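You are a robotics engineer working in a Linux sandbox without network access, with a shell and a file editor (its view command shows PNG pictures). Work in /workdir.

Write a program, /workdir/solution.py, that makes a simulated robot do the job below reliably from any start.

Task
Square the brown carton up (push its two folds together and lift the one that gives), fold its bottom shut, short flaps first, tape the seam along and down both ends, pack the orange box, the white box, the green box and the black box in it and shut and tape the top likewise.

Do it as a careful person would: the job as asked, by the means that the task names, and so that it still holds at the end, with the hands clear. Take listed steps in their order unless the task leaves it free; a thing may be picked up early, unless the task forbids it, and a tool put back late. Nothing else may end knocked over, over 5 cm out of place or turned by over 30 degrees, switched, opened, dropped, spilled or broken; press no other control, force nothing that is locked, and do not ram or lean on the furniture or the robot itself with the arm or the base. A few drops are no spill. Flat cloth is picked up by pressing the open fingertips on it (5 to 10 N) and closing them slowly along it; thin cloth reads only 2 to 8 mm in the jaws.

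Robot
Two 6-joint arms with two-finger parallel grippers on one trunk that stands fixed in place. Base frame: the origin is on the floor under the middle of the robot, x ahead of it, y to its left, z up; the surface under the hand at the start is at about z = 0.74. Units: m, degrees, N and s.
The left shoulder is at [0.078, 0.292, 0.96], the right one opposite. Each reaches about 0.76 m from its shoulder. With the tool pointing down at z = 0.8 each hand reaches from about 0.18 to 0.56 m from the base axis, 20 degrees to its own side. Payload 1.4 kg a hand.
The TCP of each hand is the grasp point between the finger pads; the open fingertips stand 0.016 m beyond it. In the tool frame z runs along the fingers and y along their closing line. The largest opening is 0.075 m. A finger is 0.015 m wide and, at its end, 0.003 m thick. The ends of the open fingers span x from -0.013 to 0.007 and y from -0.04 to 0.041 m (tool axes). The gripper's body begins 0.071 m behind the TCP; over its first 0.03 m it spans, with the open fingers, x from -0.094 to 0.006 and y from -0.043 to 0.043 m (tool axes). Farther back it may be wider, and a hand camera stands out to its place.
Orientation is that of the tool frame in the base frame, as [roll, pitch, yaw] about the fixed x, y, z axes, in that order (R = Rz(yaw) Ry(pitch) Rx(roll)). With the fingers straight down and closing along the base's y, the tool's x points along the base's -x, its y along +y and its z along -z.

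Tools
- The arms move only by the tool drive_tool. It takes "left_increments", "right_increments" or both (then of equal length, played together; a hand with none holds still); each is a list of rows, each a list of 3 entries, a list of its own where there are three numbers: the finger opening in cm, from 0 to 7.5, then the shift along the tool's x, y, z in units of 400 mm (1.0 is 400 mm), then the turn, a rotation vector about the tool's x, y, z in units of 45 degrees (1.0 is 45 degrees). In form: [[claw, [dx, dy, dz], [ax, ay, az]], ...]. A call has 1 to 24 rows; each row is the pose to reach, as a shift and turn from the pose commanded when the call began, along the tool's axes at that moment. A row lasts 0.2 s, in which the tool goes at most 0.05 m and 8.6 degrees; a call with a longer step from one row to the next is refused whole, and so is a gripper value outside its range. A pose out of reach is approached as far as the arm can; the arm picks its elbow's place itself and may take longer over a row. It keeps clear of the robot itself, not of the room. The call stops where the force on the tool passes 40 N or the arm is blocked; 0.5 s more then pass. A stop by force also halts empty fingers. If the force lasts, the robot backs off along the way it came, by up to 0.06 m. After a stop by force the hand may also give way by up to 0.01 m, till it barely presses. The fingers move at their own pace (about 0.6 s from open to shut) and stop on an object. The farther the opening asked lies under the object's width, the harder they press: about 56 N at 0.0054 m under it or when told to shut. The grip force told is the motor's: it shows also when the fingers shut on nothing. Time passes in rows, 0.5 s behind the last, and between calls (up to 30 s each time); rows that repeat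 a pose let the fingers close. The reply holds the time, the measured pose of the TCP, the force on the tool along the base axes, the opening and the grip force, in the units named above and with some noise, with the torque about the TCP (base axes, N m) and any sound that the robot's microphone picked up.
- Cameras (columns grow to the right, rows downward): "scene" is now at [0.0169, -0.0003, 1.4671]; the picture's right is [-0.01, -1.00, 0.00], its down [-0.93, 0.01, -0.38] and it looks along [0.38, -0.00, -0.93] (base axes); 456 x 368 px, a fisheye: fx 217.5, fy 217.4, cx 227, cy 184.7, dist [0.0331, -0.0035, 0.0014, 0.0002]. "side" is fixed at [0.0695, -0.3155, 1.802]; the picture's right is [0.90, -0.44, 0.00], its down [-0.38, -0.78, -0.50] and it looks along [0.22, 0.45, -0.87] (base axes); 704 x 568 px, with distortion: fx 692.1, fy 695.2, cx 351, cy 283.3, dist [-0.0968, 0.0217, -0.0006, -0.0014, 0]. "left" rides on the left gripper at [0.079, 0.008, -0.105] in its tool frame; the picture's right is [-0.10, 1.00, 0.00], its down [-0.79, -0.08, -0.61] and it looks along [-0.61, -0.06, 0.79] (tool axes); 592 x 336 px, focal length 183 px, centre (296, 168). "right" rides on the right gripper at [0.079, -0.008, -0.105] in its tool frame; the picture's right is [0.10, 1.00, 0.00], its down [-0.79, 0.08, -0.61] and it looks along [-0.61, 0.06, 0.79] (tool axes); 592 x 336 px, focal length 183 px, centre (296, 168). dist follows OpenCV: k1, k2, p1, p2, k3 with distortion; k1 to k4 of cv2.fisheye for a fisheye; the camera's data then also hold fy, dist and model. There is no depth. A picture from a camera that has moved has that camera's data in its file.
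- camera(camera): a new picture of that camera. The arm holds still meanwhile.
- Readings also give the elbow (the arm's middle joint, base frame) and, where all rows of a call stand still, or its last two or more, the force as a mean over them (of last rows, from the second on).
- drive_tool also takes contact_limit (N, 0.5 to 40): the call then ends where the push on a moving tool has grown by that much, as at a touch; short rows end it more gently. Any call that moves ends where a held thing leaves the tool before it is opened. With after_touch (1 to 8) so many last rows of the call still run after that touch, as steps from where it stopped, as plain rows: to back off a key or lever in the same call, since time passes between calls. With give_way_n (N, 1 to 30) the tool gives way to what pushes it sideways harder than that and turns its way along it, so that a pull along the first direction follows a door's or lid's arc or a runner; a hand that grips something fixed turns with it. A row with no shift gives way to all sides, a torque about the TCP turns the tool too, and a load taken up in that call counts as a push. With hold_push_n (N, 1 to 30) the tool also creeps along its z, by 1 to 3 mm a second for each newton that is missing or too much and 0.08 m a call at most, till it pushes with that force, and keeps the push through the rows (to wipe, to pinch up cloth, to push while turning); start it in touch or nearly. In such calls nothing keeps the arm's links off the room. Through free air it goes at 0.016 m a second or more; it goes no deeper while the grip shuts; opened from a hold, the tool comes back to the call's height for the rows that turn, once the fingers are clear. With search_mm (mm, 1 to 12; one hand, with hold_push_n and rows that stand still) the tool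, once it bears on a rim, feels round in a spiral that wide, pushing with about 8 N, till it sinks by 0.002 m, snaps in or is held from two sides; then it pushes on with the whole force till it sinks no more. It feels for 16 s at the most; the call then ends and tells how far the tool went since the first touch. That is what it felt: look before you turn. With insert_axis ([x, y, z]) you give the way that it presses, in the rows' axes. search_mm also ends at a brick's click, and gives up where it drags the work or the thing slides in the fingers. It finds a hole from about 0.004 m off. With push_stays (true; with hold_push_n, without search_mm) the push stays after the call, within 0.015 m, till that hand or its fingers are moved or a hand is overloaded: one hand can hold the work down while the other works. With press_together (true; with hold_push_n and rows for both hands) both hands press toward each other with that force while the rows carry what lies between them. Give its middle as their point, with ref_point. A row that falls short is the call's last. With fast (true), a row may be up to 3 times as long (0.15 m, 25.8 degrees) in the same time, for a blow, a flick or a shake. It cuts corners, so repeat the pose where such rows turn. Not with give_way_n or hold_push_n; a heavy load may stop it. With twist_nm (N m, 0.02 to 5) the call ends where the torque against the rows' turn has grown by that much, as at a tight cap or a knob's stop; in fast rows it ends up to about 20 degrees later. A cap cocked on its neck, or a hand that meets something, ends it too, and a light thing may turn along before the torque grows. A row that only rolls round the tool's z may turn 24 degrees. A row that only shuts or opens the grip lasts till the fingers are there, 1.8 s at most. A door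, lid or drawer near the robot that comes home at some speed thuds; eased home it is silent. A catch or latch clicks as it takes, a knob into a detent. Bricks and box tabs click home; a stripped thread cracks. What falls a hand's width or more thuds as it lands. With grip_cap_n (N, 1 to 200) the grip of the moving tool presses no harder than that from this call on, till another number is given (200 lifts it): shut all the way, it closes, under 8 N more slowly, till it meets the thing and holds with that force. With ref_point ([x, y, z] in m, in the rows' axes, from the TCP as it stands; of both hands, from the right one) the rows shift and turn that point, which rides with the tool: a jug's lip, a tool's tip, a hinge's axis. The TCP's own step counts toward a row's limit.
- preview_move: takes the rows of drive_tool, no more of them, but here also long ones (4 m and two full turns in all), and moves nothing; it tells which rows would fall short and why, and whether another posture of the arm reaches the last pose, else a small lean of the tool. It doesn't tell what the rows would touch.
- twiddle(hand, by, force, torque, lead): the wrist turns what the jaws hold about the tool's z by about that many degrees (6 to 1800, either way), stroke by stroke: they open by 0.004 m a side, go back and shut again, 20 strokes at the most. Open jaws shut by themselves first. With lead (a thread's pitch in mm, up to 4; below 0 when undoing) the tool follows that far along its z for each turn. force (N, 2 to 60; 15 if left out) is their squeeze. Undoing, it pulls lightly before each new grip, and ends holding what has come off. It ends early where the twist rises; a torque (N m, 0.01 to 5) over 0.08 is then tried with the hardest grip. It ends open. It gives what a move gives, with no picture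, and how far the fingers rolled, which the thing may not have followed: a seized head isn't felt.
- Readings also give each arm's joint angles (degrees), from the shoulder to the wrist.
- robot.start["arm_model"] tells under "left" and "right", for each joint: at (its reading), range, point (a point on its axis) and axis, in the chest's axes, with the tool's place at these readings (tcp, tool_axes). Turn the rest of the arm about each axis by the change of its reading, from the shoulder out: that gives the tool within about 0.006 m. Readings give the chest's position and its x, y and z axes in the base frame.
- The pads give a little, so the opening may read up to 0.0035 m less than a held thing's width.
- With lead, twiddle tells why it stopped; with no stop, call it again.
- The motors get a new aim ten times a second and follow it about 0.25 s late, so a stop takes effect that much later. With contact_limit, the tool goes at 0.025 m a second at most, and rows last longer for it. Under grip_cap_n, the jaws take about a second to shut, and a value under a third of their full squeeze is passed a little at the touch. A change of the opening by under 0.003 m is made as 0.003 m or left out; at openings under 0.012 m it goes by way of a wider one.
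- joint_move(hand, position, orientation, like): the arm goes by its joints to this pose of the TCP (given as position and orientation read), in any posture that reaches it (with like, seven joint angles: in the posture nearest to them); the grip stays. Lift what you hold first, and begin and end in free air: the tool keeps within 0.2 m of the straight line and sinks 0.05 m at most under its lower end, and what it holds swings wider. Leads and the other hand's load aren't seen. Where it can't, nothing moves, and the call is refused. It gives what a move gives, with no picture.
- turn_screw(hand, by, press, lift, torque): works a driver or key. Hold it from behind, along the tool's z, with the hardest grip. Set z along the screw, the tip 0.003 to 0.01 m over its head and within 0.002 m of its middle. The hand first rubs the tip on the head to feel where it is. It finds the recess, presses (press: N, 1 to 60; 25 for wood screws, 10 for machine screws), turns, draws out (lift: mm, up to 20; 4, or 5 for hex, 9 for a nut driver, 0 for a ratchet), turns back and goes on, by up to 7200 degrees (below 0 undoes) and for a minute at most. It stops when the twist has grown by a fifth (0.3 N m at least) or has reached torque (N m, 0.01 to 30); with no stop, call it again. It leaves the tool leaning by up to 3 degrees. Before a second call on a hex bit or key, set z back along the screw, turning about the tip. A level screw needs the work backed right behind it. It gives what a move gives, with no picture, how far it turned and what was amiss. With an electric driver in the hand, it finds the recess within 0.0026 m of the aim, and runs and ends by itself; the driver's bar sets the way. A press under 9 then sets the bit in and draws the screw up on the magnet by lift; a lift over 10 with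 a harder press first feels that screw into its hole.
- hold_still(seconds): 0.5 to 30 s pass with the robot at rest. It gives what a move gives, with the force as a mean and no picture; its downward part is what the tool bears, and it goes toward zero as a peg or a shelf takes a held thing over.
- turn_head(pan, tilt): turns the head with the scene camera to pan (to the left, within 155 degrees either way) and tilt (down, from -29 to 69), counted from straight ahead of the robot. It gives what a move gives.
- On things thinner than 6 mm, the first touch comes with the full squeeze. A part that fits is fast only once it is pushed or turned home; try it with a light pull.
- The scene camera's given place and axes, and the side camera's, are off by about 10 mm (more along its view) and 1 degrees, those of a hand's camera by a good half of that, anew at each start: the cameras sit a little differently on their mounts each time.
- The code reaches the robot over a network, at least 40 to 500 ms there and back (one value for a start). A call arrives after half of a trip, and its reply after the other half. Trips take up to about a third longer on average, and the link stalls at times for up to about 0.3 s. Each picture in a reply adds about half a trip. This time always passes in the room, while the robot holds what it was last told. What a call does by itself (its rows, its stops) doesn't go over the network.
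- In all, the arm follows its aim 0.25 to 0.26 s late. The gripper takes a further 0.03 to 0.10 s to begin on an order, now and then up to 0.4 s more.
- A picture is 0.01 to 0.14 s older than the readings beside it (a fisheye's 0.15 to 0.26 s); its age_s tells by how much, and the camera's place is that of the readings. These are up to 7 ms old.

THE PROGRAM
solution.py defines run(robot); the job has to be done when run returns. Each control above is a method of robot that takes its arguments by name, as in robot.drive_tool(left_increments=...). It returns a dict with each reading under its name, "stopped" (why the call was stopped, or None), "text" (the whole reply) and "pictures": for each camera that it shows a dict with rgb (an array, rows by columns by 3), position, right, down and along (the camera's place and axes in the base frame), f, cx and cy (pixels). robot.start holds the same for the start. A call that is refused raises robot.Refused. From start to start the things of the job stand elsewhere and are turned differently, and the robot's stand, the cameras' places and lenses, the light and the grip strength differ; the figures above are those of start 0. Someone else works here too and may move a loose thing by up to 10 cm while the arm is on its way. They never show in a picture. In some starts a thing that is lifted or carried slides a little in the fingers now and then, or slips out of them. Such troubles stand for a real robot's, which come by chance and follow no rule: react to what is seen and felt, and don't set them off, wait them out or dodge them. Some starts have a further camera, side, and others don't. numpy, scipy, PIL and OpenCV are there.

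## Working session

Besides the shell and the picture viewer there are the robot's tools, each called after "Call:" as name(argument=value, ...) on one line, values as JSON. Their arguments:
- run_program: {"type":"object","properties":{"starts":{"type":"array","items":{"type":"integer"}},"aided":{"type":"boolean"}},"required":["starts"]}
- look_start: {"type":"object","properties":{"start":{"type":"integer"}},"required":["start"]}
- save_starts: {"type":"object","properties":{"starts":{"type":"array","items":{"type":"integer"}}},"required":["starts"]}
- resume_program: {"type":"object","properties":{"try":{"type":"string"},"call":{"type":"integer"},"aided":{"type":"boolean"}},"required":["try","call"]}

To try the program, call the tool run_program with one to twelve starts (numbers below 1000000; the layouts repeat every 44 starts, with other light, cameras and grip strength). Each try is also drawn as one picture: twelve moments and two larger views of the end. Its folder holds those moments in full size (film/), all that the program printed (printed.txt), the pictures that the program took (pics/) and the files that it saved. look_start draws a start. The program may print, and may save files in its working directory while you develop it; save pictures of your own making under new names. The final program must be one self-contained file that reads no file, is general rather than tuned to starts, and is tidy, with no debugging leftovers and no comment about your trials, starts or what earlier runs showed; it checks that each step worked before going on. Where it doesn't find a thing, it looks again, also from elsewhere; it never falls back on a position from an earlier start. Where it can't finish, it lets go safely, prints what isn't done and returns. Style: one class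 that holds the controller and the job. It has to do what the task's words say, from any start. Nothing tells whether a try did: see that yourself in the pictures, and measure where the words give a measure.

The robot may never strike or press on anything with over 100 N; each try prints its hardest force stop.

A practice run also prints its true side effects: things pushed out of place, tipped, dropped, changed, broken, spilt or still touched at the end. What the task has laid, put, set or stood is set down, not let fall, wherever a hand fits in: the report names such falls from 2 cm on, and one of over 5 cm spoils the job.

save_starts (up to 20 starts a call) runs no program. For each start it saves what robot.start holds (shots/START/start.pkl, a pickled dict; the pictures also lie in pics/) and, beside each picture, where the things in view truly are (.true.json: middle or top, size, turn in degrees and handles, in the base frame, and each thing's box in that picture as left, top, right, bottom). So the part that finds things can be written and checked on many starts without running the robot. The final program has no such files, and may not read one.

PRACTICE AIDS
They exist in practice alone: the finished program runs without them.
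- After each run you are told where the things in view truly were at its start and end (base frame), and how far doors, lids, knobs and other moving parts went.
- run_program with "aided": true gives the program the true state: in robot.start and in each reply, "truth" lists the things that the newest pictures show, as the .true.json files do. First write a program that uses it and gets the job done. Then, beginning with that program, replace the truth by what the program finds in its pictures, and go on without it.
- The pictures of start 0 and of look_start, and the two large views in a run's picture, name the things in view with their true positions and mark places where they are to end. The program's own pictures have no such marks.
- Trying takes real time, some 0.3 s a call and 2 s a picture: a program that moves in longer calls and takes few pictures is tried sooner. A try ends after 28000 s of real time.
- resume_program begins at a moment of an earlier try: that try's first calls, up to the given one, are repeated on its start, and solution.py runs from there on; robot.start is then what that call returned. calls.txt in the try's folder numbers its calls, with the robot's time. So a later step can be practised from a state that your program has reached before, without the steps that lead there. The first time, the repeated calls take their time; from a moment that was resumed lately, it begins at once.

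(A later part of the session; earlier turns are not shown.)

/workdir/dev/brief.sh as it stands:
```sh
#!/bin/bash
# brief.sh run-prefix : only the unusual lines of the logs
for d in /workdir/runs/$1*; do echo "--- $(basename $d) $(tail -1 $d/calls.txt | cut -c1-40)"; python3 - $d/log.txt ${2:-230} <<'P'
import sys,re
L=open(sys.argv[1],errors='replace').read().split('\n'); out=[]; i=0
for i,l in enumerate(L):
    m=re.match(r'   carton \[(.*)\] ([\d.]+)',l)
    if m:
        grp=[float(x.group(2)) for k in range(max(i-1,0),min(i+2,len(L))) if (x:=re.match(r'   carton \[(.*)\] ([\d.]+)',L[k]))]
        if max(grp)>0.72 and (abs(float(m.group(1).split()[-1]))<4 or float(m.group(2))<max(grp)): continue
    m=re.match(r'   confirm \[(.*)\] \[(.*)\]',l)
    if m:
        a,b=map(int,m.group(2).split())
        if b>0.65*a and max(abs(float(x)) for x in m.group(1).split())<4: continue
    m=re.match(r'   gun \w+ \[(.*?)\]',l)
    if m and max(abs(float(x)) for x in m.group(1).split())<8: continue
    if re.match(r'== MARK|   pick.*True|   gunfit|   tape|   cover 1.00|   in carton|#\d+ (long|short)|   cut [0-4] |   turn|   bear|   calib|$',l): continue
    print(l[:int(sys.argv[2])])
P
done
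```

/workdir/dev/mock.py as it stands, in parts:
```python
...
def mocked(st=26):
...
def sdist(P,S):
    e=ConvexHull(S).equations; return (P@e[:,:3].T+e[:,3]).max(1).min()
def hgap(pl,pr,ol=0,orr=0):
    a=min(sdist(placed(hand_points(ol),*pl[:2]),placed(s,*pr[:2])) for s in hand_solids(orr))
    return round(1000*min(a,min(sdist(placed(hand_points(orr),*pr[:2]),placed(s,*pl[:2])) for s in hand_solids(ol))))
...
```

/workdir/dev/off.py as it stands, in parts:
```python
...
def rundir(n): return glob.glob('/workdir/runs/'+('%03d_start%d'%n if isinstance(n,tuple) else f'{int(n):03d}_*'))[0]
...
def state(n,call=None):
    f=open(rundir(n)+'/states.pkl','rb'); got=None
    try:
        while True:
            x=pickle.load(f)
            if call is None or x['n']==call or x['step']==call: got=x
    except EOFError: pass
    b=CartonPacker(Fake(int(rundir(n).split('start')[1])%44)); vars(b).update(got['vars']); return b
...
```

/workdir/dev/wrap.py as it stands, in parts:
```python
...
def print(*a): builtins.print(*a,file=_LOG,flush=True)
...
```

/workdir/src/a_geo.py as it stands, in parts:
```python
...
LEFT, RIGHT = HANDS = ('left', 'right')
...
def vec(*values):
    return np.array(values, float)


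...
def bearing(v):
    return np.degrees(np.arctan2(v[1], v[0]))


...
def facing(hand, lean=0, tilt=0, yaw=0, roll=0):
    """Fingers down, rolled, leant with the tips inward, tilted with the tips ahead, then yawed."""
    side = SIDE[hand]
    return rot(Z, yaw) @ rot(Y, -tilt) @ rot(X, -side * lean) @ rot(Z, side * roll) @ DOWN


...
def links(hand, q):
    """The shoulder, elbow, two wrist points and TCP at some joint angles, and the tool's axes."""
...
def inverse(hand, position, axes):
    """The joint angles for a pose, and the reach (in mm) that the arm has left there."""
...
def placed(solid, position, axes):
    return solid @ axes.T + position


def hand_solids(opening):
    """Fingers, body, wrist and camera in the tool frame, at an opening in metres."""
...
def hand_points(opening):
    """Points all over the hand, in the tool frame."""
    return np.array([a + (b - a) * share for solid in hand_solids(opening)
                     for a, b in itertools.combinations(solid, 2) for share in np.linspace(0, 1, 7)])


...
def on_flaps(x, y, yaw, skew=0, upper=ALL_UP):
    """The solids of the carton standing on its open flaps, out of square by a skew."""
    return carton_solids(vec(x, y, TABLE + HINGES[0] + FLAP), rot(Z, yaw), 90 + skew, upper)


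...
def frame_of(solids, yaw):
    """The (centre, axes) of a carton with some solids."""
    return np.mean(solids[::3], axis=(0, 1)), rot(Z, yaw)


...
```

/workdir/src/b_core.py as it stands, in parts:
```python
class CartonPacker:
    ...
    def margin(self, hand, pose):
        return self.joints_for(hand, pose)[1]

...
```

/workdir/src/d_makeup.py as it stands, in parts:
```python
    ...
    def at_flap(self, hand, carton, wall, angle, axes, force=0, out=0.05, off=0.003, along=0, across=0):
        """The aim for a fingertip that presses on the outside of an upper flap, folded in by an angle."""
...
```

```bash
cd /workdir; dev/brief.sh 074 200 | cut -c1-200 | head -230
```

```text
--- 074_start0 582 1030.4 s drive_tool
   carton [ 0.4   -0.04  24.192  0.54 ] 0.56 {'upper': (0, 95, 0, 95)}
   carton [ 0.397 -0.043 22.616 -0.513] 0.68 {'upper': (0, 95, 0, 95)}
   shift [0.37  0.378 0.   ] -> [   0.41     0.314 -105.   ] cost 1.38 hold [0] 12
#264 STOPPED stopped in row 9 (left hand): the held thing left the tool; the commanded pose is now the measured one
#264 heard thud
#264 FAILED tape1 | stopped in row 9 (left hand): the held thing left the tool; the commanded pose is now the  | play<play<move<tape_seam
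#264  l[0.4   0.39  0.953] F[-0. -1. -0.] r[ 0.435 -0.007  0.902] F[-0. -0.  4.] backB=83 backT=6 frontB=85 frontT=3 leftB=97 right wall=88 rightB=96 [0.379, 0.015, 0.851] -158.0 90
   shift [  0.397   0.303 -95.221] -> [   0.41     0.314 -105.   ] cost 0.20 hold [1] 13
   gun left [ -3.  -4. -13.] [-3. -4. -6.]
#353 STOPPED stopped in row 21 (left hand): the held thing left the tool; the commanded pose is now the measured one
#353 FAILED tape1 | stopped in row 21 (left hand): the held thing left the tool; the commanded pose is now the | play<play<swing<put_gun_down<tape_seam
#353  l[0.414 0.396 0.957] F[ 1.  1. -0.] r[ 0.171 -0.517  0.969] F[ 0. -0.  0.] frontB=87 leftB=97 [0.373, 0.005, 0.851] -151.0 90
   shift [   0.416    0.272 -102.36 ] -> [   0.41     0.314 -105.   ] cost 0.13 hold [1] 13
#379 right hand out of reach,  row 16 (row 16: joint 4 at its end (1 is at the shoulder); short by 0.033 m and 4.0 degrees)
#379 FAILED tape1 | right hand out of reach, approached as far as the arm can | play<play<swing<hold_flaps<tape_seam
#379  l[0.167 0.522 0.993] F[0. 1. 1.] r[ 0.459 -0.078  1.03 ] F[-4. -1. -3.] backB=87 frontB=87 leftB=97 right wall=87 rightB=95 [0.373, 0.005, 0.851] -151.0 90
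!! joint limit right -1.4 [ 8. 44. 43. 89. 46. 68.] move<back_off<let_go
#481 STOPPED stopped in row 10 (left hand): the force on the tool changed by as much as was asked; the commanded pose now l
   carton [ 0.363 -0.043 19.337  4.177] 0.86 
   cover 0.00
   carton [ 0.364 -0.043 19.48   4.401] 0.86 {'upper': (0, 0, 0, 0)}
#534 STOPPED stopped in row 1 (right hand): the force on the tool passed its limit at 44 N (the readings are from after the
#534 FAILED white | stopped in row 1 (right hand): the force on the tool passed its limit at 44 N (the reading | play<play<move<grip<pick_box<pick_box<pack_box
#534  l[0.164 0.52  0.994] F[-1. -1. -0.] r[ 0.295 -0.376  0.765] F[-2.  0. 35.] backB=87 leftB=90 [0.356, 0.018, 0.795] 27.0 93
#540 right hand out of reach,  row 1 (row 1: the arm would meet the robot's body; short by 0.005 m and 0.0 degrees)
#552 right hand out of reach,  row 9 (row 9: the arm would meet the robot's body; short by 0.026 m and 7.0 degrees)
#552 FAILED white | right hand out of reach, approached as far as the arm can | play<play<swing<pick_box<pick_box<pack_box
#552  l[0.163 0.519 0.993] F[0. 2. 2.] r[ 0.215 -0.368  0.901] F[ 2. -0.  1.] leftB=90 [0.356, 0.018, 0.795] 27.0 93
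#563 right hand out of reach,  row 9 (row 9: the arm would meet the robot's body; short by 0.024 m and 7.0 degrees)
#563 FAILED white | right hand out of reach, approached as far as the arm can | play<play<swing<pick_box<pick_box<pack_box
#563  l[0.163 0.518 0.993] F[1. 2. 1.] r[ 0.218 -0.368  0.9  ] F[ 1. -1.  1.] leftB=90 [0.356, 0.018, 0.795] 27.0 93
#574 right hand out of reach,  row 9 (row 9: the arm would meet the robot's body; short by 0.023 m and 6.0 degrees)
#574 FAILED white | right hand out of reach, approached as far as the arm can | play<play<swing<pick_box<pick_box<pack_box
#574  l[0.164 0.518 0.993] F[1. 1. 1.] r[ 0.218 -0.368  0.899] F[ 0. -1.  1.] leftB=90 [0.356, 0.018, 0.795] 27.0 93
Stopped, as right hand out of reach, approached as far as the arm can. Not done: white, green, black, top, tape2, home.
--- 074_start1 308 544.3 s drive_tool
   see white right [10.  1. -0.] 0.95 
#67 STOPPED stopped in row 7 (right hand): the arm was blocked; the commanded pose is now the measured one
   see green right [10.  8. -0.] 0.90 
#152 STOPPED stopped in row 18 (right hand): the arm was blocked; the commanded pose is now the measured one
   see green scene [13.  1.  4.] 0.85 tilt 1
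   carton [ 0.392 -0.027 26.286 -1.413] 0.54 {'upper': (0, 95, 0, 95)}
#255 STOPPED stopped in row 4 (left hand): the arm was blocked (hand on something outside); the commanded pose is now the m
#255 left hand out of reach, a row 4 (row 4: the arm would meet the other arm; short by 0.005 m and 3.0 degrees)
#255 right hand out of reach,  row 4 (row 4: the arm would meet the other arm; short by 0.003 m and 2.0 degrees)
#255 FAILED bottom | stopped in row 4 (left hand): the arm was blocked (hand on something outside); the command | play<play<move<follow<push_short_flaps<push_short_flaps<fold_short_flaps<fold_bottom
#255  l[0.433 0.025 0.853] F[-4.  0.  1.] r[ 0.325 -0.035  0.854] F[2. 2. 2.] backB=-8 leftB=138 right wall=87 rightB=144 [0.36, 0.035, 0.851] -153.0 90
#258 left hand out of reach, a row 2 (row 2: the arm would meet the other arm; short by 0.009 m and 0.0 degrees)
#261 right hand out of reach,  row 2 (row 2: the arm would meet the other arm; short by 0.01 m and 0.0 degrees)
!! joint limit left -8.5 [ 77.   9. 160. -63. 145. 127.] swing<pinch<place_carton
!! joint limit left -7.6 [ 76.  22. 159. -76. 145. 126.] move<pinch<place_carton
   confirm [ -6. -11.  -2.] [66  3]
#267 FAILED bottom | the carton is not where it was | confirm_carton<pinch<place_carton<true_up<fold_short_flaps<fold_bottom
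#267  l[ 0.312 -0.03   0.892] F[-4.  1. 24.] r[ 0.468 -0.148  0.882] F[-3.  0. -0.] backB=-8 backT=11 frontT=-7 leftB=79 right wall=93 rightB=81 [0.278, -0.132, 0.851] -97.0 90
!! joint limit right -1.8 [  4.  58.  43.  90.  45. -45.] move<back_off<let_go
   carton [ 0.349 -0.136 78.521  4.538] 0.61 {'upper': (0, 0, 0, 0)}
   carton [ 0.34  -0.15  35.6    0.922] 0.28 {'upper': (0, 58, 0, 58)}
   carton [ 0.347 -0.15  31.001 -0.953] 0.26 {'upper': (0, 95, 0, 95)}
!! joint limit left -49.4 [  90.   18.  111.   31.  143. -167.] swing<pinch<place_carton
!! joint limit left -52.4 [  88.   26.  115.   18.  143. -170.] move<pinch<place_carton
   confirm [-15.  -9.  -1.] [61 36]
#280 FAILED bottom | the carton is not where it was | confirm_carton<pinch<place_carton<true_up<fold_short_flaps<fold_bottom
#280  l[ 0.272 -0.077  0.901] F[-2.  2.  3.] r[ 0.443 -0.161  0.878] F[-3.  0.  0.] backB=-8 leftB=75 right wall=90 rightB=81 [0.246, -0.178, 0.851] -73.0 90
   carton [ 0.303 -0.161 57.719 -2.135] 0.00 {'upper': (0, 0, 0, 0)}
   carton [ 0.337 -0.162 25.125 -4.31 ] 0.00 {'upper': (0, 58, 0, 58)}
   carton [ 0.337 -0.163 25.209 -4.508] 0.00 {'upper': (0, 95, 0, 95)}
   carton [ 0.31  -0.167 51.444 -4.718] 0.00 {'upper': (0, 0, 0, 0)}
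   carton [ 0.336 -0.162 26.862 -5.264] 0.00 {'upper': (0, 58, 0, 58)}
   carton [ 0.336 -0.162 26.771 -5.467] 0.00 {'upper': (0, 95, 0, 95)}
   carton [ 0.302 -0.155 58.368 -2.019] 0.00 {'upper': (0, 0, 0, 0)}
   carton [ 0.334 -0.161 24.109 -3.009] 0.00 {'upper': (0, 58, 0, 58)}
   carton [ 0.335 -0.161 24.044 -3.129] 0.00 {'upper': (0, 95, 0, 95)}
   carton [ 0.259 -0.075  8.316  0.544] 0.00 {'upper': (0, 0, 0, 0)}
   carton [ 0.284 -0.097  1.077  0.049] 0.00 {'upper': (0, 58, 0, 58)}
   carton [ 0.264 -0.112 10.819  4.438] 0.00 {'upper': (0, 95, 0, 95)}
!! joint limit right -21.6 [ 16.  47.  14. 110.  81.  -6.] swing<viewpoints<seek
#300 right hand out of reach,  row 10 (row 10: joint 4 at its end (1 is at the shoulder); short by 0.012 m and 2.0 degrees)
#300 FAILED bottom | right hand out of reach, approached as far as the arm can | play<play<swing<viewpoints<seek<seek_carton<find_carton<place_carton<true_up<fold_short_flaps<fold_bottom
#300  l[0.176 0.509 1.   ] F[0. 1. 2.] r[ 0.463 -0.373  1.085] F[-1. -0.  0.] backB=-8 right wall=90 rightB=81 [0.246, -0.179, 0.851] -73.0 90
Stopped, as right hand out of reach, approached as far as the arm can. Not done: bottom, tape1, over, orange, white, green, black, top, tape2, home.
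--- 074_start11 600 1065.8 s camera
   carton [ 0.387 -0.061 27.144 -2.522] 0.57 {'upper': (0, 95, 0, 95)}
   shift [ 0.496  0.292 10.   ] -> [   0.41     0.227 -105.   ] cost 1.15 hold [0] 13
!! joint limit right -10.3 [18. 50. 40. 98. 47. 78.] swing<hold_flaps<tape_seam
!! joint limit right -3.1 [18. 49. 49. 91. 47. 78.] move<settle<hold_flaps
!! joint limit right -3.3 [ 7. 51. 56. 91. 46. 64.] move<brace<tape_seam
!! joint limit right -6.1 [ 6. 45. 57. 94. 55. 63.] move<cut_tape<cut_tape
   cover 0.00
   carton [ 0.398 -0.059 25.427  4.039] 0.99 {'upper': (0, 0, 0, 0)}
!! joint limit right -2.8 [ 30.  53.  60.  91.  77. -85.] move<stow_box<stow_box
   carton [ 0.398 -0.059 25.459  4.037] 0.99 {'upper': (0, 0, 0, 0)}
!! joint limit right -14.3 [ 30.  55.  49. 102.  76. -85.] move<stow_box<stow_box
!! joint limit right -7.4 [ 30.  51.  60.  95.  76. -85.] move<settle<stow_box
!! joint limit right -6.3 [ 30.  51.  59.  94.  76. -86.] settle<stow_box<stow_box
!! joint limit right -6.3 [ 30.  51.  59.  94.  76. -86.] settle<stow_box<stow_box
!! joint limit right -5.1 [ 30.  51.  62.  93.  76. -85.] move<stow_box<stow_box
!! joint limit right -7.8 [ 29.  53.  57.  96.  77. -86.] move<stow_box<stow_box
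   carton [ 0.398 -0.059 25.369  4.021] 0.99 {'upper': (0, 0, 0, 0)}
   carton [ 0.398 -0.059 25.484  4.002] 0.99 {'upper': (0, 0, 0, 0)}
   carton [ 0.399 -0.059 25.454  4.022] 0.80 {'upper': (0, 95, 0, 60)}
   shift [   0.401    0.219 -105.037] -> [ 0.496  0.292 10.   ] cost 1.15 hold [0] 13
The carton is packed, and shut and taped at both ends.
--- 074_start2 527 948.7 s drive_tool
   carton [ 0.312  0.141  6.806 -0.117] 0.72 
   carton [ 0.312  0.141  6.833 -0.124] 0.72 
!! joint limit left -1.7 [ 15.  76.  14.  90.  92. -86.] move<pick_box<pick_box
   see black scene [-3.  2.  0.] 0.50 tilt 2
   pick green left [ 4.     0.    -0.001  0.014] 0.0749 False
   carton [ 0.399 -0.027 23.576  2.652] 0.55 {'upper': (0, 95, 0, 95)}
   carton [ 0.399 -0.031 21.872  1.756] 0.69 {'upper': (0, 95, 0, 95)}
   shift [ 0.396  0.44  12.   ] -> [   0.41     0.378 -105.   ] cost 1.50 hold [0] 12
#297 STOPPED stopped in row 9 (left hand): the held thing left the tool; the commanded pose is now the measured one
#297 FAILED tape1 | stopped in row 9 (left hand): the held thing left the tool; the commanded pose is now the  | play<play<move<tape_seam
#297  l[0.407 0.456 0.944] F[1. 1. 0.] r[0.438 0.009 0.904] F[-0.  1.  5.] backB=83 backT=6 frontB=85 frontT=3 leftB=97 right wall=91 rightB=96 [0.375, 0.025, 0.851] -158.0 90
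   shift [  0.4     0.372 -96.107] -> [   0.41     0.378 -105.   ] cost 0.19 hold [1] 13
   gun left [-2. -1. -8.] [-2.  0. -5.]
#419 STOPPED stopped in row 5 (left hand): the force on the tool changed by as much as was asked; the commanded pose now li
   cover 0.00
#467 STOPPED stopped in row 16 (right hand): the held thing left the tool; the commanded pose is now the measured one
#467 heard thud
#467 FAILED white | stopped in row 16 (right hand): the held thing left the tool; the commanded pose is now th | play<play<swing<stow_box<stow_box<pack_box
#467  l[0.171 0.532 0.996] F[0. 0. 1.] r[ 0.403 -0.03   0.952] F[-3. -2. -1.] backB=86 backT=7 leftB=89 right wall=90 rightB=93 [0.356, 0.053, 0.787] 32.0 86
   see white scene [  12. -325.   29.] 0.00 tilt 90
   see white scene [283.  42.  79.] 0.63 tilt 90
   see white right [295.  65. -84.] 0.41 tilt 90
   pick white right [10.     0.     0.015  0.019] 0.0663 False
#493 FAILED white | the white box was missed | pack_box
#493  l[0.171 0.532 0.996] F[ 0. -1. -0.] r[ 0.73  -0.032  0.879] F[-1. -1.  1.] backB=86 backT=7 right wall=90 rightB=93 [0.362, 0.035, 0.787] 23.0 86
   see white scene [283.  40.  81.] 0.65 tilt 90
   see white right [303.  62.  79.] 0.44 tilt 90
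   pick white right [10.     0.     0.015  0.019] 0.0663 False
#506 FAILED white | the white box was missed | pack_box
#506  l[0.17  0.529 0.997] F[ 0. -0.  1.] r[ 0.732 -0.033  0.882] F[ 0. -0.  1.] backB=86 backT=7 right wall=90 rightB=93 [0.362, 0.035, 0.787] 23.0 86
   see white scene [281.  43.  72.] 0.65 tilt 90
   see white right [296.  51.  56.] 0.33 tilt 90
   pick white right [10.     0.     0.015  0.019] 0.0663 False
#519 FAILED white | the white box was missed | pack_box
#519  l[0.172 0.53  0.996] F[-1. -0.  1.] r[ 0.73  -0.032  0.878] F[-1. -1.  1.] backB=86 backT=7 right wall=90 rightB=93 [0.362, 0.035, 0.787] 23.0 86
Stopped, as the white box was missed. Not done: white, green, black, top, tape2, home.
--- 074_start25 518 1095.6 s drive_tool
   carton [ 0.389 -0.065 25.469 -1.062] 0.58 {'upper': (0, 95, 0, 95)}
   shift [ 0.391  0.296 10.   ] -> [   0.41     0.227 -105.   ] cost 1.15 hold [0] 13
#331 STOPPED stopped in row 12 (left hand): the force on the tool changed by as much as was asked; the commanded pose now l
   carton [ 0.367 -0.071 21.531  4.274] 0.99 
   cover 0.00
   carton [ 0.367 -0.072 21.526  4.303] 0.99 {'upper': (0, 0, 0, 0)}
   carton [ 0.367 -0.072 21.661  4.231] 0.99 {'upper': (0, 0, 0, 0)}
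   carton [ 0.368 -0.072 21.695  4.222] 0.98 {'upper': (0, 0, 0, 0)}
   carton [ 0.368 -0.072 21.727  4.181] 0.98 {'upper': (0, 0, 0, 0)}
#461 STOPPED stopped in row 2 (left hand): the force on the tool passed its limit at 43 N (the readings are from after the 
#461 FAILED top | stopped in row 2 (left hand): the force on the tool passed its limit at 43 N (the readings | play<play<move<follow<push_short_flaps<push_short_flaps<fold_top
#461  l[ 0.406 -0.036  0.818] F[-4.  1. 15.] r[ 0.313 -0.117  0.826] F[-3. -3. 10.] frontB=90 leftB=90 leftT=102 right wall=87 rightB=93 rightT=105 [0.337, -0.015, 0.787] 21.0 90
   carton [ 0.363 -0.075 20.371  4.02 ] 0.93 {'upper': (0, 95, 0, 60)}
#477 STOPPED stopped in row 24 (left hand): the force on the tool passed its limit at 47 N (the readings are from after the
#477 FAILED top | stopped in row 24 (left hand): the force on the tool passed its limit at 47 N (the reading | play<play<move<follow<push_short_flaps<push_short_flaps<fold_top
#477  l[ 0.405 -0.033  0.818] F[-0.  2. 15.] r[ 0.326 -0.113  0.826] F[-1. -2.  6.] frontB=90 leftB=90 leftT=100 right wall=87 rightB=93 rightT=105 [0.337, -0.015, 0.787] 21.0 90
   carton [ 0.363 -0.075 20.397  4.052] 0.93 {'upper': (0, 95, 0, 60)}
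#493 STOPPED stopped in row 24 (left hand): the force on the tool passed its limit at 46 N (the readings are from after the
#493 FAILED top | stopped in row 24 (left hand): the force on the tool passed its limit at 46 N (the reading | play<play<move<follow<push_short_flaps<push_short_flaps<fold_top
#493  l[ 0.402 -0.035  0.818] F[-1.  2. 14.] r[ 0.327 -0.112  0.827] F[-1. -1.  3.] frontB=90 leftB=90 leftT=99 right wall=87 rightB=93 rightT=105 [0.337, -0.015, 0.787] 21.0 90
   carton [ 0.363 -0.075 20.39   4.001] 0.93 {'upper': (0, 95, 0, 60)}
#510 STOPPED stopped in row 24 (left hand): the force on the tool passed its limit at 46 N (the readings are from after the
#510 FAILED top | stopped in row 24 (left hand): the force on the tool passed its limit at 46 N (the reading | play<play<move<follow<push_short_flaps<push_short_flaps<fold_top
#510  l[ 0.402 -0.034  0.82 ] F[-2.  2.  8.] r[ 0.328 -0.112  0.828] F[-1.  1.  2.] frontB=90 leftB=90 leftT=98 right wall=87 rightB=93 rightT=105 [0.337, -0.015, 0.787] 21.0 90
Stopped, as stopped in row 24 (left hand): the force on the tool passed its limit at 46 N (the readings are from after the stop); the commanded pose is now the measured one. Not done: top, tape2, home
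--- 074_start27 670 1176.2 s camera
   carton [0.416 0.051 3.231 0.191] 0.72 
   carton [0.416 0.051 3.158 0.195] 0.72 
   see black scene [ 1. -1.  9.] 0.62 
#100 STOPPED stopped in row 2 (left hand): the force on the tool passed its limit at 40 N (the readings are from after the 
   see black scene [-131.   68.  -48.] 0.53 tilt 2
   see black right [-103.  107.  -51.] 0.42 tilt 2
   pick black right [0.    0.    0.    0.014] 0.0664 False
   see black scene [-127.   68.  -48.] 0.55 tilt 2
   see black right [-98. 106. -49.] 0.38 tilt 2
   pick black right [0.    0.    0.    0.014] 0.0664 False
   see black scene [ 7. -1. -1.] 0.53 tilt 2
   carton [ 0.393 -0.039 24.897  6.101] 0.82 {'upper': (0, 0, 0, 0)}
   carton [ 0.393 -0.039 24.954  6.057] 0.84 {'upper': (0, 0, 0, 0)}
   carton [ 0.395 -0.04  24.748  4.452] 0.59 {'upper': (0, 95, 0, 95)}
   confirm [ 2. -3.  3.] [51 32]
   carton [ 0.396 -0.041 24.919 -2.827] 0.55 {'upper': (0, 95, 0, 95)}
   carton [ 0.392 -0.045 22.351 -1.893] 0.69 {'upper': (0, 95, 0, 95)}
   shift [0.592 0.331 2.   ] -> [   0.41     0.263 -105.   ] cost 1.07 hold [0] 13
#407 STOPPED stopped in row 8 (left hand): the force on the tool changed by as much as was asked; the commanded pose now li
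   cover 0.00
   shift [   0.414    0.26  -106.018] -> [0.591 0.328 0.   ] cost 1.06 hold [0] 13
The carton is packed, and shut and taped at both ends.
--- 074_start3 248 471.3 s drive_tool
   see black scene [-3. -2. 10.] 0.62 
   see orange right [11.  3. -1.] 0.85 
#81 STOPPED stopped in row 2 (right hand): the force on the tool passed its limit at 40 N (the readings are from after the
   see orange right [10.  4. -1.] 0.79 
#91 STOPPED stopped in row 2 (right hand): the force on the tool passed its limit at 40 N (the readings are from after the
#93 STOPPED stopped in row 4 (right hand): the force on the tool passed its limit at 40 N (the readings are from after the
#93 FAILED lined | stopped in row 4 (right hand): the force on the tool passed its limit at 40 N (the reading | play<play<move<withdraw<recover_box<move_box<line_boxes_up
#93  l[0.169 0.523 0.995] F[0. 0. 1.] r[ 0.733 -0.093  0.797] F[-6. -1. -2.]    
   see orange right [11.  4. -1.] 0.85 
#123 STOPPED stopped in row 2 (right hand): the force on the tool passed its limit at 48 N (the readings are from after the
   see orange right [10.  3. -1.] 0.84 
#131 STOPPED stopped in row 2 (right hand): the force on the tool passed its limit at 48 N (the readings are from after the
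   see orange right [ 9.  3. -1.] 0.77 
#141 STOPPED stopped in row 2 (right hand): the force on the tool passed its limit at 43 N (the readings are from after the
   see orange right [10.  2. -1.] 0.80 
#149 STOPPED stopped in row 2 (right hand): the force on the tool passed its limit at 40 N (the readings are from after the
#150 STOPPED stopped in row 1 (right hand): the force on the tool passed its limit at 44 N (the readings are from after the
#150 FAILED lined | stopped in row 1 (right hand): the force on the tool passed its limit at 44 N (the reading | play<play<move<grip<recover_box<move_box<line_boxes_up
#150  l[0.168 0.521 0.995] F[ 1. -0. -1.] r[ 0.741 -0.093  0.785] F[-32.  -5.  12.]    
#184 STOPPED stopped in row 2 (right hand): the force on the tool passed its limit at 40 N (the readings are from after the
#186 STOPPED stopped in row 4 (right hand): the force on the tool passed its limit at 40 N (the readings are from after the
#186 FAILED lined | stopped in row 4 (right hand): the force on the tool passed its limit at 40 N (the reading | play<play<move<withdraw<recover_box<move_box<line_boxes_up
#186  l[0.166 0.519 0.995] F[ 0. -0.  0.] r[ 0.738 -0.091  0.8  ] F[ 1. -1.  0.]    
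   see orange right [10.  3. -1.] 0.85 
#219 STOPPED stopped in row 2 (right hand): the force on the tool passed its limit at 43 N (the readings are from after the
   see orange right [ 9.  3. -0.] 0.80 
#227 STOPPED stopped in row 2 (right hand): the force on the tool passed its limit at 40 N (the readings are from after the
   see orange right [ 9.  3. -1.] 0.79 
#238 STOPPED stopped in row 2 (right hand): the force on the tool passed its limit at 40 N (the readings are from after the
#240 STOPPED stopped in row 4 (right hand): the force on the tool passed its limit at 40 N (the readings are from after the
#240 FAILED lined | stopped in row 4 (right hand): the force on the tool passed its limit at 40 N (the reading | play<play<move<withdraw<recover_box<move_box<line_boxes_up
#240  l[0.165 0.517 0.994] F[ 0. -1.  0.] r[ 0.727 -0.095  0.782] F[-1. -0. -2.]    
Stopped, as stopped in row 4 (right hand): the force on the tool passed its limit at 40 N (the readings are from after the stop); the commanded pose is now the measured one. Not done: lined, squared, 
--- 074_start34 781 1270.5 s camera
   carton [0.467 0.098 1.373 0.112] 0.52 
   carton [0.463 0.1   1.431 0.093] 0.53 
   carton [0.462 0.096 1.51  0.12 ] 0.58 
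   carton [0.467 0.098 1.358 0.112] 0.53 
   carton [0.463 0.1   1.521 0.082] 0.51 
   carton [0.462 0.096 1.574 0.095] 0.56 
```

```bash
cd /workdir; for s in 34 37 4; do dev/brief.sh 074_start$s\  200 >/dev/null 2>&1; done; sed -i 's#/workdir/runs/$1\*#/workdir/runs/$1${3-*}#' dev/brief.sh; for s in 34 37 4; do dev/brief.sh 074_start$s 190 "" | cut -c1-190 | awk '!seen[substr($0,6,60)]++' | head -34; done
```

```text
--- 074_start34 781 1270.5 s camera
   carton [0.467 0.098 1.373 0.112] 0.52 
   carton [0.463 0.1   1.431 0.093] 0.53 
   carton [0.462 0.096 1.51  0.12 ] 0.58 
   carton [0.467 0.098 1.358 0.112] 0.53 
   carton [0.463 0.1   1.521 0.082] 0.51 
   carton [0.462 0.096 1.574 0.095] 0.56 
   see orange left [ 9.  1. -1.] 0.91 
   carton [ 0.399 -0.03  25.557  1.667] 0.55 {'upper': (0, 95, 0, 95)}
   carton [ 0.397 -0.034 24.191  0.317] 0.67 {'upper': (0, 95, 0, 95)}
   shift [0.521 0.441 4.   ] -> [   0.41     0.376 -105.   ] cost 1.76 hold [0] 11
   shift [  0.441   0.373 -90.833] -> [   0.41     0.376 -105.   ] cost 0.24 hold [1] 13
#348 FAILED tape1 | the tape gun is not where it was | grasp_gun<tape_seam
#348  l[0.412 0.418 0.913] F[-2. -1. -1.] r[ 0.438 -0.     0.897] F[-1.  0. 13.] backB=87 backT=7 frontB=91 frontT=2 leftB=97 right wall=90 rightB=96 [0.37, 0.02, 0.851] -155.0 90
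#366  l[0.409 0.414 0.916] F[-2. -1. -1.] r[ 0.44  -0.002  0.897] F[-2.  2. 12.] backB=87 backT=9 frontB=91 leftB=96 right wall=90 rightB=95 [0.372, 0.017, 0.851] -155.0 90
#385  l[0.414 0.42  0.912] F[-2. -1. -1.] r[ 0.441 -0.002  0.897] F[-1.  1. 12.] backB=87 backT=7 frontB=91 leftB=96 right wall=90 rightB=95 [0.373, 0.018, 0.851] -156.0 90
#486 STOPPED stopped in row 9 (left hand): the force on the tool changed by as much as was asked; the commanded pose now li
   cover 0.00
   carton [ 0.363 -0.044 24.465  0.75 ] 0.66 {'upper': (0, 95, 0, 60)}
#654 FAILED tape2 | the tape gun is not where it was | grasp_gun<tape_seam
#654  l[0.403 0.411 0.918] F[-2. -1. -0.] r[ 0.403 -0.005  0.835] F[-2.  2. 11.] backB=90 backT=87 frontB=90 frontT=90 leftB=90 leftT=90 right wall=89 rightB=93 rightT=98 [0.334, 0.017, 0.78
   shift [   0.407    0.371 -106.163] -> [0.518 0.441 4.   ] cost 2.87 hold [1] 8
   shift [  0.502   0.397 -39.901] -> [0.518 0.441 4.   ] cost 0.44 hold [0] 13
The carton is packed, and shut and taped at both ends.
--- 074_start37 248 449.7 s drive_tool
#197 STOPPED stopped in row 6 (right hand): the held thing left the tool; the commanded pose is now the measured one
#197 FAILED stood | stopped in row 6 (right hand): the held thing left the tool; the commanded pose is now the | play<play<move<stand_up
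#197  l[0.165 0.53  0.998] F[0. 0. 1.] r[ 0.335 -0.074  0.986] F[-0. -1.  0.] backB=-7 [0.293, -0.06, 0.824] -95.0 49
   carton [ 0.289 -0.075 -0.898 -5.955] 0.89 {'fold': 90}
#216 right hand out of reach,  row 1 (row 1: the arm would meet the robot's body; short by 0.015 m and 0.0 degrees)
#216 FAILED stood | right hand out of reach, approached as far as the arm can | play<play<move<stand_up
#216  l[0.163 0.529 0.998] F[1. 0. 1.] r[ 0.19  -0.088  0.886] F[-1. -1.  0.] backB=-4 [0.288, -0.067, 0.742] -91.0 0
   carton [ 0.289 -0.075 -0.911 -5.976] 0.92 {'fold': 90}
#229  l[0.165 0.529 0.998] F[-1.  1.  0.] r[ 0.198 -0.085  0.884] F[-1. -0.  1.] backB=-4 [0.288, -0.067, 0.742] -91.0 0
   carton [ 0.289 -0.075 -0.872 -5.964] 0.89 {'fold': 90}
#240 right hand out of reach,  row 4 (row 4: the arm would meet the robot's body; short by 0.003 m and 0.0 degrees)
#240  l[0.165 0.528 0.998] F[1. 1. 0.] r[ 0.189 -0.09   0.885] F[ 0. -0.  1.] backB=-4 [0.288, -0.067, 0.742] -91.0 0
Stopped, as right hand out of reach, approached as far as the arm can. Not done: stood, bottom, tape1, over, orange, white, green, black, top, tape2, home.
--- 074_start4 560 1121.5 s drive_tool
#120 STOPPED stopped in row 8 (right hand): the held thing left the tool; the commanded pose is now the measured one
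   carton [ 0.39  -0.027 25.434 -1.183] 0.54 {'upper': (0, 95, 0, 95)}
   carton [ 0.39  -0.032 22.312 -1.066] 0.70 {'upper': (0, 95, 0, 95)}
   shift [ 0.324  0.437 10.   ] -> [   0.41     0.369 -105.   ] cost 1.48 hold [0] 12
   gun left [ -0.  -3. -10.] [-1. -2. -4.]
   cut 5 
   cover 0.33
   cover 0.00
#383 FAILED tape1 | the tape does not cover the seam and both ends | inspect_tape<tape_seam
#383  l[0.165 0.53  1.   ] F[0. 2. 1.] r[ 0.177 -0.531  0.995] F[ 1. -1.  0.]  [0.372, 0.025, 0.851] -156.0 90
   shift [  0.397   0.351 -98.277] -> [   0.41     0.369 -105.   ] cost 0.17 hold [1] 13
   gun left [ -1.  -2. -11.] [-2. -1. -3.]
#491  l[0.165 0.529 0.999] F[1. 0. 2.] r[ 0.177 -0.53   0.994] F[-0. -0. -2.]  [0.374, 0.022, 0.851] -152.0 90
   shift [   0.393    0.357 -107.684] -> [   0.41     0.369 -105.   ] cost 0.13 hold [1] 13
!! joint limit right -3.3 [22. 52. 36. 91. 51. 81.] swing<hold_flaps<tape_seam
#533 STOPPED stopped in row 5 (left hand): the held thing left the tool; the commanded pose is now the measured one
#533 heard thud
#533 FAILED tape1 | stopped in row 5 (left hand): the held thing left the tool; the commanded pose is now the  | play<play<swing<tape_seam
#533  l[0.474 0.344 0.998] F[-0. -0.  0.] r[ 0.439 -0.002  0.899] F[-1. -2.  3.] backB=90 frontB=91 frontT=4 leftB=97 right wall=87 rightB=96 [0.373, 0.025, 0.851] -152.0 90
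!! joint limit left -17.2 [ 17.  45.  14. 105.  80.  -4.] swing<viewpoints<seek
!! joint limit right -11.6 [ 18.  39.  26. 100.  83.  -3.] swing<viewpoints<seek
#552 right hand out of reach,  row 14 (row 14: joint 4 at its end (1 is at the shoulder); short by 0.012 m and 2.0 degrees)
#552 FAILED tape1 | right hand out of reach, approached as far as the arm can | play<play<swing<viewpoints<seek<find_gun<shift_gun<tape_seam
#552  l[0.16  0.525 0.997] F[0. 1. 2.] r[ 0.499 -0.197  1.079] F[-3. -0. -2.] backB=90 frontB=90 leftB=97 right wall=87 rightB=96 [0.374, 0.024, 0.851] -152.0 90
!! joint limit right -4.3 [ 8. 41. 16. 92. 76. -4.] move<back_off<let_go
Stopped, as right hand out of reach, approached as far as the arm can. Not done: tape1, over, orange, white, green, black, top, tape2, home.
```

```bash
cd /workdir; cat dev/hist.py; cat dev/lib2.py | head -30; cat > /tmp/a.py <<'P'
exec(open('/workdir/dev/mock.py').read())
import re
def segd(a,b,c,d):
    s=np.linspace(0,1,30)[:,None]; return np.linalg.norm((a+(b-a)*s)[:,None]-(c+(d-c)*s)[None],axis=2).min()
for st in (1,0,2,4,11,25,27,34):
    d=rundir((74,st)); L=open(d+'/log.txt').read()
    ns=[int(x) for x in re.findall(r'#(\d+) short',L)] or [255]
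    C={c['n']:c['r'] for c in map(json.loads,open(d+'/calls.jsonl'))}
    for n in ns[:1]:
        r=C[n]; P={}
        for h in HANDS:
            p=vec(*r[h+'_position']); R=Rotation.from_euler('xyz',r[h+'_orientation'],degrees=True).as_matrix(); q=inverse(h,p,R)[0]; pts=links(h,q)[0]
            P[h]=dict(fore=(pts[1],pts[2]),wr=(pts[2],pts[3]),hand=(pts[3],p+R@(-0.044,0,-0.07)),cam=(p+R@(0.079,0,-0.108),)*2,pose=(p,R),q=q)
        D={a+'-'+b:segd(*P[LEFT][a],*P[RIGHT][b]) for a in ('fore','wr','hand','cam') for b in ('fore','wr','hand','cam')}
        print(st,n,[(k,round(v*1000)) for k,v in sorted(D.items(),key=lambda x:x[1])[:5]],hgap(P[LEFT]['pose'],P[RIGHT]['pose']),state((74,st),n).arm_errors[LEFT][3:5].round(1),state((74,st),n).arm_errors[RIGHT][3:5].round(1))
P
python3 /tmp/a.py
```

```text
# hist.py run start from to : truth of carton joints per call
import sys,json,glob,numpy as np
d=glob.glob('/workdir/runs/%03d_start%s'%(int(sys.argv[1]),sys.argv[2]))[0]; last=None
for l in open(d+'/calls.jsonl'):
    x=json.loads(l); r=x['r']
    if not int(sys.argv[3])<=x['n']<=int(sys.argv[4]): continue
    T={t['name']:t for t in r.get('truth',[])} if r.get('truth') else {}
    s=' '.join(sorted(f"{k[13:].replace(' flap','').replace(' bottom','B').replace(' top','T')}={t['now']:.0f}" for k,t in T.items() if 'now' in t and abs(t['now'])>1.5 and 'left wall' not in k and 'back wall' not in k))
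    c=T.get('brown carton',{})
    f=lambda h:'%s%s F%s'%(h[0],np.round(r[h+'_position'],3).tolist(),np.round(r.get(h+'_mean force',r[h+'_contact_force'])).astype(int).tolist()) if h+'_position' in r else ''
    if x['name']!='camera': print(x['n'],x['name'][:5],'t%.0f'%r.get('clock',0),f('left'),f('right'),s,c.get('centre',''),c.get('yaw',''),c.get('tilt',''))
def probe(b,h,pose):
    p,R=forward(h,b.joint_aim(h,pose)); o,A=b.command[h]
    r=b.robot.preview_move(**{h+'_increments':[[float(b.claw[h]),list((p-o)@A/0.4),list(turn_between(A,R)/45)]]})
    return r['text']
1 255 [('hand-hand', 118), ('fore-fore', 126), ('fore-wr', 126), ('wr-fore', 130), ('wr-wr', 130)] 7 [ 3.9 -0.3] [-5.5 -0.9]Traceback (most recent call last):
  File "/tmp/a.py", line 15, in <module>
    print(st,n,[(k,round(v*1000)) for k,v in sorted(D.items(),key=lambda x:x[1])[:5]],hgap(P[LEFT]['pose'],P[RIGHT]['pose']),state((74,st),n).arm_errors[LEFT][3:5].round(1),state((74,st),n).arm_errors[RIGHT][3:5].round(1))
                                                                                                                             ~~~~~^^^^^^^^^^^
  File "<string>", line 23, in state
TypeError: 'NoneType' object is not subscriptable
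```

```bash
cd /workdir; sed -i 's/state((74,st),n)/state((74,st),"stock")/g' /tmp/a.py; python3 /tmp/a.py; python3 dev/hist.py 74 1 252 263
```

```text
1 255 [('hand-hand', 118), ('fore-fore', 126), ('fore-wr', 126), ('wr-fore', 130), ('wr-wr', 130)] 7 [ 3.9 -0.3] [-5.5 -0.9]
0 211 [('fore-wr', 125), ('fore-fore', 125), ('wr-wr', 140), ('wr-fore', 140), ('fore-hand', 145)] 42 [2.6 0.2] [ 1.4 -0.7]
2 242 [('fore-fore', 119), ('fore-wr', 119), ('wr-fore', 134), ('wr-wr', 134), ('wr-hand', 144)] 38 [ 0.4 -2.5] [0.4 2.7]
4 255 [('fore-fore', 124), ('fore-wr', 124), ('wr-wr', 141), ('wr-fore', 141), ('fore-hand', 147)] 38 [0.7 0.2] [-0.5 -2.3]
11 211 [('fore-fore', 117), ('fore-wr', 117), ('wr-fore', 120), ('wr-wr', 120), ('hand-wr', 134)] 39 [-2.1 -0.1] [-7.5  2.4]
25 194 [('fore-wr', 128), ('fore-fore', 128), ('wr-wr', 139), ('wr-fore', 139), ('wr-hand', 145)] 37 [ 0.9 -1.9] [ 3.  -0.6]
27 272 [('fore-fore', 129), ('fore-wr', 129), ('wr-fore', 141), ('wr-wr', 141), ('hand-hand', 152)] 45 [2.4 3.9] [ 0.6 -1.6]
34 277 [('fore-fore', 118), ('fore-wr', 118), ('wr-fore', 125), ('wr-wr', 125), ('wr-hand', 135)] 35 [ 0.9 -2.2] [-0.3  2. ]
252 drive t438 l[0.48, 0.031, 0.961] F[-4, 1, -2] r[0.284, -0.068, 0.95] F[1, 2, 0] backB=-8 right wall=87 [0.36, 0.035, 0.851] -153.0 90
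253 drive t439 l[0.478, 0.032, 0.962] F[-4, 1, -1] r[0.284, -0.068, 0.95] F[1, 1, 1] backB=-8 right wall=87 [0.36, 0.035, 0.851] -153.0 90
254 drive t445 l[0.419, 0.015, 0.876] F[1, -3, 2] r[0.326, -0.043, 0.873] F[0, 0, 2] backB=-8 leftB=130 right wall=87 rightB=135 [0.36, 0.035, 0.851] -153.0 90
255 drive t446 l[0.424, 0.015, 0.873] F[-4, 0, 1] r[0.323, -0.043, 0.87] F[2, 2, 2] backB=-8 leftB=138 right wall=87 rightB=144 [0.36, 0.035, 0.851] -153.0 90
256 drive t447 l[0.423, 0.015, 0.873] F[-4, 1, 1] r[0.324, -0.043, 0.87] F[3, 2, 2] backB=-8 leftB=137 right wall=87 rightB=143 [0.36, 0.035, 0.851] -153.0 90
257 drive t448 l[0.42, 0.018, 0.888] F[-1, -1, -1] r[0.325, -0.042, 0.87] F[2, 2, 2] backB=-8 leftB=124 right wall=87 rightB=143 [0.36, 0.035, 0.851] -153.0 90
258 drive t449 l[0.423, 0.018, 0.916] F[0, -2, 0] r[0.325, -0.042, 0.87] F[2, 2, 1] backB=-8 leftB=91 right wall=87 rightB=143 [0.36, 0.035, 0.851] -153.0 90
259 drive t450 l[0.422, 0.019, 0.916] F[0, 0, -2] r[0.326, -0.042, 0.869] F[3, 3, 2] backB=-8 leftB=91 right wall=87 rightB=142 [0.36, 0.035, 0.851] -153.0 90
260 drive t451 l[0.422, 0.019, 0.916] F[0, 0, -1] r[0.326, -0.038, 0.888] F[2, 1, 0] backB=-8 leftB=90 right wall=87 rightB=124 [0.358, 0.036, 0.851] -153.0 90
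261 drive t452 l[0.422, 0.02, 0.916] F[0, -1, 0] r[0.323, -0.04, 0.912] F[1, 0, 0] backB=-8 leftB=90 right wall=87 rightB=92 [0.358, 0.035, 0.851] -153.0 90
262 drive t456 l[0.422, 0.02, 0.917] F[0, 0, 0] r[0.16, -0.524, 1.025] F[0, 0, 0] backB=-8 leftB=75 right wall=87 rightB=81 [0.332, -0.047, 0.851] -125.0 90
263 drive t460 l[0.166, 0.526, 1.023] F[1, 1, 1] r[0.16, -0.523, 1.025] F[0, -1, 1]  [0.332, -0.047, 0.851] -125.0 90
```

```bash
cd /workdir; cat > /tmp/a.py <<'P'
exec(open('/workdir/dev/mock.py').read())
b=mocked(26); c=frame_of(on_flaps(0.382,-0.04,25),25)
def pose(hand,angle,lean,out):
    wall,roll=(1,0) if hand==LEFT else (3,-10)
    return b.at_flap(hand,c,wall,angle,facing(hand,lean,12.5,bearing(-c[1][:,1]),roll),0,out,along=0.02)
def gap(hand,angle,lean,out):
    p=pose(hand,angle,lean,out); S=on_flaps(0.382,-0.04,25,0,(0,angle,0,angle)); w=1 if hand==LEFT else 3
    P_=hand_points(0); P_=placed(P_[P_[:,2]<0.0],*p[:2])
    fl=S[3*w+1]; E=np.array([a+(b_-a)*s for a,b_ in itertools.combinations(fl,2) for s in np.linspace(0,1,60)]); E=E[np.linalg.norm(E-p[0],axis=1)>0.02]
    return round(1000*min(sdist(E,placed(s,*p[:2])) for s in hand_solids(0)),1)
for out in (0.05,0.042):
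  for angle,leans in ((100,(25,28)),(120,(18,25)),(135,(12,18,22)),(145,(7,12,16)),(155,(2,7,10)),(160,(0,3,6)),(165,(-3,0))):
    print(out,angle,[(l,gap(LEFT,angle,l,out),gap(RIGHT,angle,l+3,out),hgap(pose(LEFT,angle,l,out),pose(RIGHT,angle,l+3,out)),round(b.margin(LEFT,pose(LEFT,angle,l,out)))) for l in leans])
P
python3 /tmp/a.py | sed 's/np.float64//g'
```

```text
0.05 100 [(25, (6.0), (3.9), 50, 8), (28, (6.1), (3.9), 57, 8)]
0.05 120 [(18, (4.6), (5.6), 41, 6), (25, (4.9), (4.2), 59, 11)]
0.05 135 [(12, (2.8), (3.2), 39, 16), (18, (1.4), (0.2), 55, 7), (22, (-0.0), (-2.0), 64, 11)]
0.05 145 [(7, (1.5), (0.9), 38, 22), (12, (-1.6), (-2.3), 51, 16), (16, (-5.1), (-5.7), 62, 10)]
0.05 155 [(2, (-1.9), (-2.5), 38, 27), (7, (-6.0), (-6.7), 52, 22), (10, (-8.6), (-9.2), 60, 18)]
0.05 160 [(0, (-4.4), (-5.1), 41, 29), (3, (-6.9), (-7.6), 49, 26), (6, (-9.5), (-10.1), 57, 23)]
0.05 165 [(-3, (-6.2), (-6.9), 39, 32), (0, (-8.7), (-9.4), 49, 29)]
0.042 100 [(25, (2.2), (2.4), 64, 10), (28, (2.2), (2.9), 71, 10)]
0.042 120 [(18, (2.3), (2.6), 54, 9), (25, (1.5), (2.6), 71, 8)]
0.042 135 [(12, (1.8), (2.4), 50, 13), (18, (1.7), (0.4), 65, 10), (22, (-0.4), (-2.4), 74, 8)]
0.042 145 [(7, (1.6), (1.0), 47, 20), (12, (-1.9), (-2.5), 60, 13), (16, (-4.6), (-5.4), 70, 7)]
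0.042 155 [(2, (-1.9), (-2.8), 45, 25), (7, (-5.6), (-6.3), 58, 20), (10, (-7.6), (-8.4), 66, 16)]
0.042 160 [(0, (-4.1), (-5.0), 46, 27), (3, (-6.3), (-7.1), 54, 24), (6, (-8.4), (-9.2), 62, 21)]
0.042 165 [(-3, (-5.6), (-6.4), 43, 30), (0, (-7.8), (-8.5), 53, 27)]
```

```bash
cd /workdir; for s in 25 27 34 11 0 2; do echo == $s; grep "in carton" runs/074_start$s/log.txt | tail -1;  grep "in carton" runs/074_start$s/log.txt | head -1 | cut -c1-70; done; grep -A12 "MARK over" runs/074_start25/log.txt | cut -c1-150; grep -h "tape \|cover\|cut\|gunfit" runs/074_start4/log.txt | cut -c1-900 | head -12
```

```text
== 25
   in carton ('orange', [-72, -9, 7], -4, 0) ('white', [-9, -12, 4], -1, 0) ('green', [-46, -7, 43], -2, 34) ('black', [10, -12, 38], -1, 0)
   in carton ('orange', [-57, -15, 7], 0, 0)
== 27
   in carton ('orange', [-59, -11, 10], -1, 2) ('white', [-1, -10, 6], -1, 4) ('green', [-59, -10, 44], -1, 2) ('black', [0, -12, 40], 0, 4)
   in carton ('orange', [-57, -16, 10], 0, 3)
== 34
   in carton ('orange', [-59, -11, 10], -2, 2) ('white', [0, -15, 6], 0, 3) ('green', [-60, -16, 43], 1, 2) ('black', [0, -13, 40], 1, 3)
   in carton ('orange', [-55, -15, 10], -1, 3)
== 11
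   in carton ('orange', [-60, -11, 7], 0, 0) ('white', [-3, -12, 4], 1, 0) ('green', [-61, -14, 41], 1, 0) ('black', [-2, -13, 38], 0, 0)
   in carton ('orange', [-59, -12, 7], 0, 0)
== 0
   in carton ('orange', [-57, -13, 10], 2, 3)
   in carton ('orange', [-57, -13, 10], 2, 3)
== 2
   in carton ('orange', [-60, -7, 11], 2, 4)
   in carton ('orange', [-60, -7, 11], 2, 4)
== MARK over call 335 t=732
   carton [ 0.367 -0.072 21.526  4.303] 0.99 {'upper': (0, 0, 0, 0)}
   pick orange right [10.     0.     0.015  0.019] 0.0462 True
   confirm [ 0. -0.  0.] [69 68]
   in carton ('orange', [-57, -15, 7], 0, 0)
== MARK orange call 363 t=783
   carton [ 0.367 -0.072 21.661  4.231] 0.99 {'upper': (0, 0, 0, 0)}
   pick white right [10.     0.     0.015  0.019] 0.046 True
   confirm [ 0. -0.  0.] [71 70]
   in carton ('orange', [-60, -14, 7], -2, 0) ('white', [-2, -11, 4], 0, 0)
== MARK white call 390 t=833
   carton [ 0.368 -0.072 21.695  4.222] 0.98 {'upper': (0, 0, 0, 0)}
   pick green right [10.     0.     0.015  0.019] 0.0462 True
   gunfit [0.327 0.437 7.263] [86 84]
   gunfit [  0.409   0.364 -94.277] [85 70]
   tape -111,3,-3/-4,-4 -107,0,-1/-6,-4 -103,-8,10/-4,-7 -102,-5,20/-5,-6 -101,-2,29/-5,-7* -100,-1,38/-5,-6* -102,0,41/-4,-7 -102,0,47/-3,-5 -100,-1,52/-2,-6 -99,1,54/-3,-6 -98,-1,59/-2,-5 -75,-5,66/0,-7 -73,2,56/0,4* -70,3,57/-2,3 -64,3,57/-2,2 -50,1,57/-3,2 -32,1,57/-2,4 -25,2,57/-1,3 -6,0,57/-3,5 -1,5,57/-5,2 15,10,57/-4,1*! 53,-7,57/-5,1 78,-7,57/-4,3 84,-4,57/-5,1 89,-1,57/-5,0 94,0,57/-4,0 117,1,42/-2,-4 117,0,30/-3,-4! 109,2,26/8,-4 105,3,27/8,-4 104,3,22/6,-2 103,0,21/3,1 103,-3,19/7,5
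   cut 5 
   cover 0.33
   cover 0.00
   cover 1.00
#383 FAILED tape1 | the tape does not cover the seam and both ends | inspect_tape<tape_seam
   gunfit [  0.402   0.354 -94.073] [84 67]
   gunfit [   0.409    0.371 -103.684] [85 69]
   tape -111,2,-2/-4,-4 -104,-2,0/-5,-6 -101,-7,12/-3,-6 -100,-4,21/-4,-7 -100,-2,30/-5,-7 -99,-1,40/-5,-6* -101,1,43/-3,-6 -101,2,46/-3,-6 -98,-2,53/-3,-5 -75,-5,60/0,-6 -71,1,56/-1,3 -69,2,56/-1,4 -59,2,56/-2,3 -46,2,56/-2,4 -32,-1,56/-2,4 -22,2,56/-1,4 -7,3,56/-3,4 -3,7,57/-6,2 4,14,57/-7,0*! 51,-8,57/-3,3* 77,-9,56/-3,2 83,-5,57/-4,1 89,-2,57/-3,0 94,0,57/-3,0 111,-2,49/-4,-3 117,0,31/-2,-4! 110,2,29/3,-5 105,4,30/4,-4 105,4,22/4,-2 104,0,20/6,2 104,-4,19/7,5
   cut 5 
```

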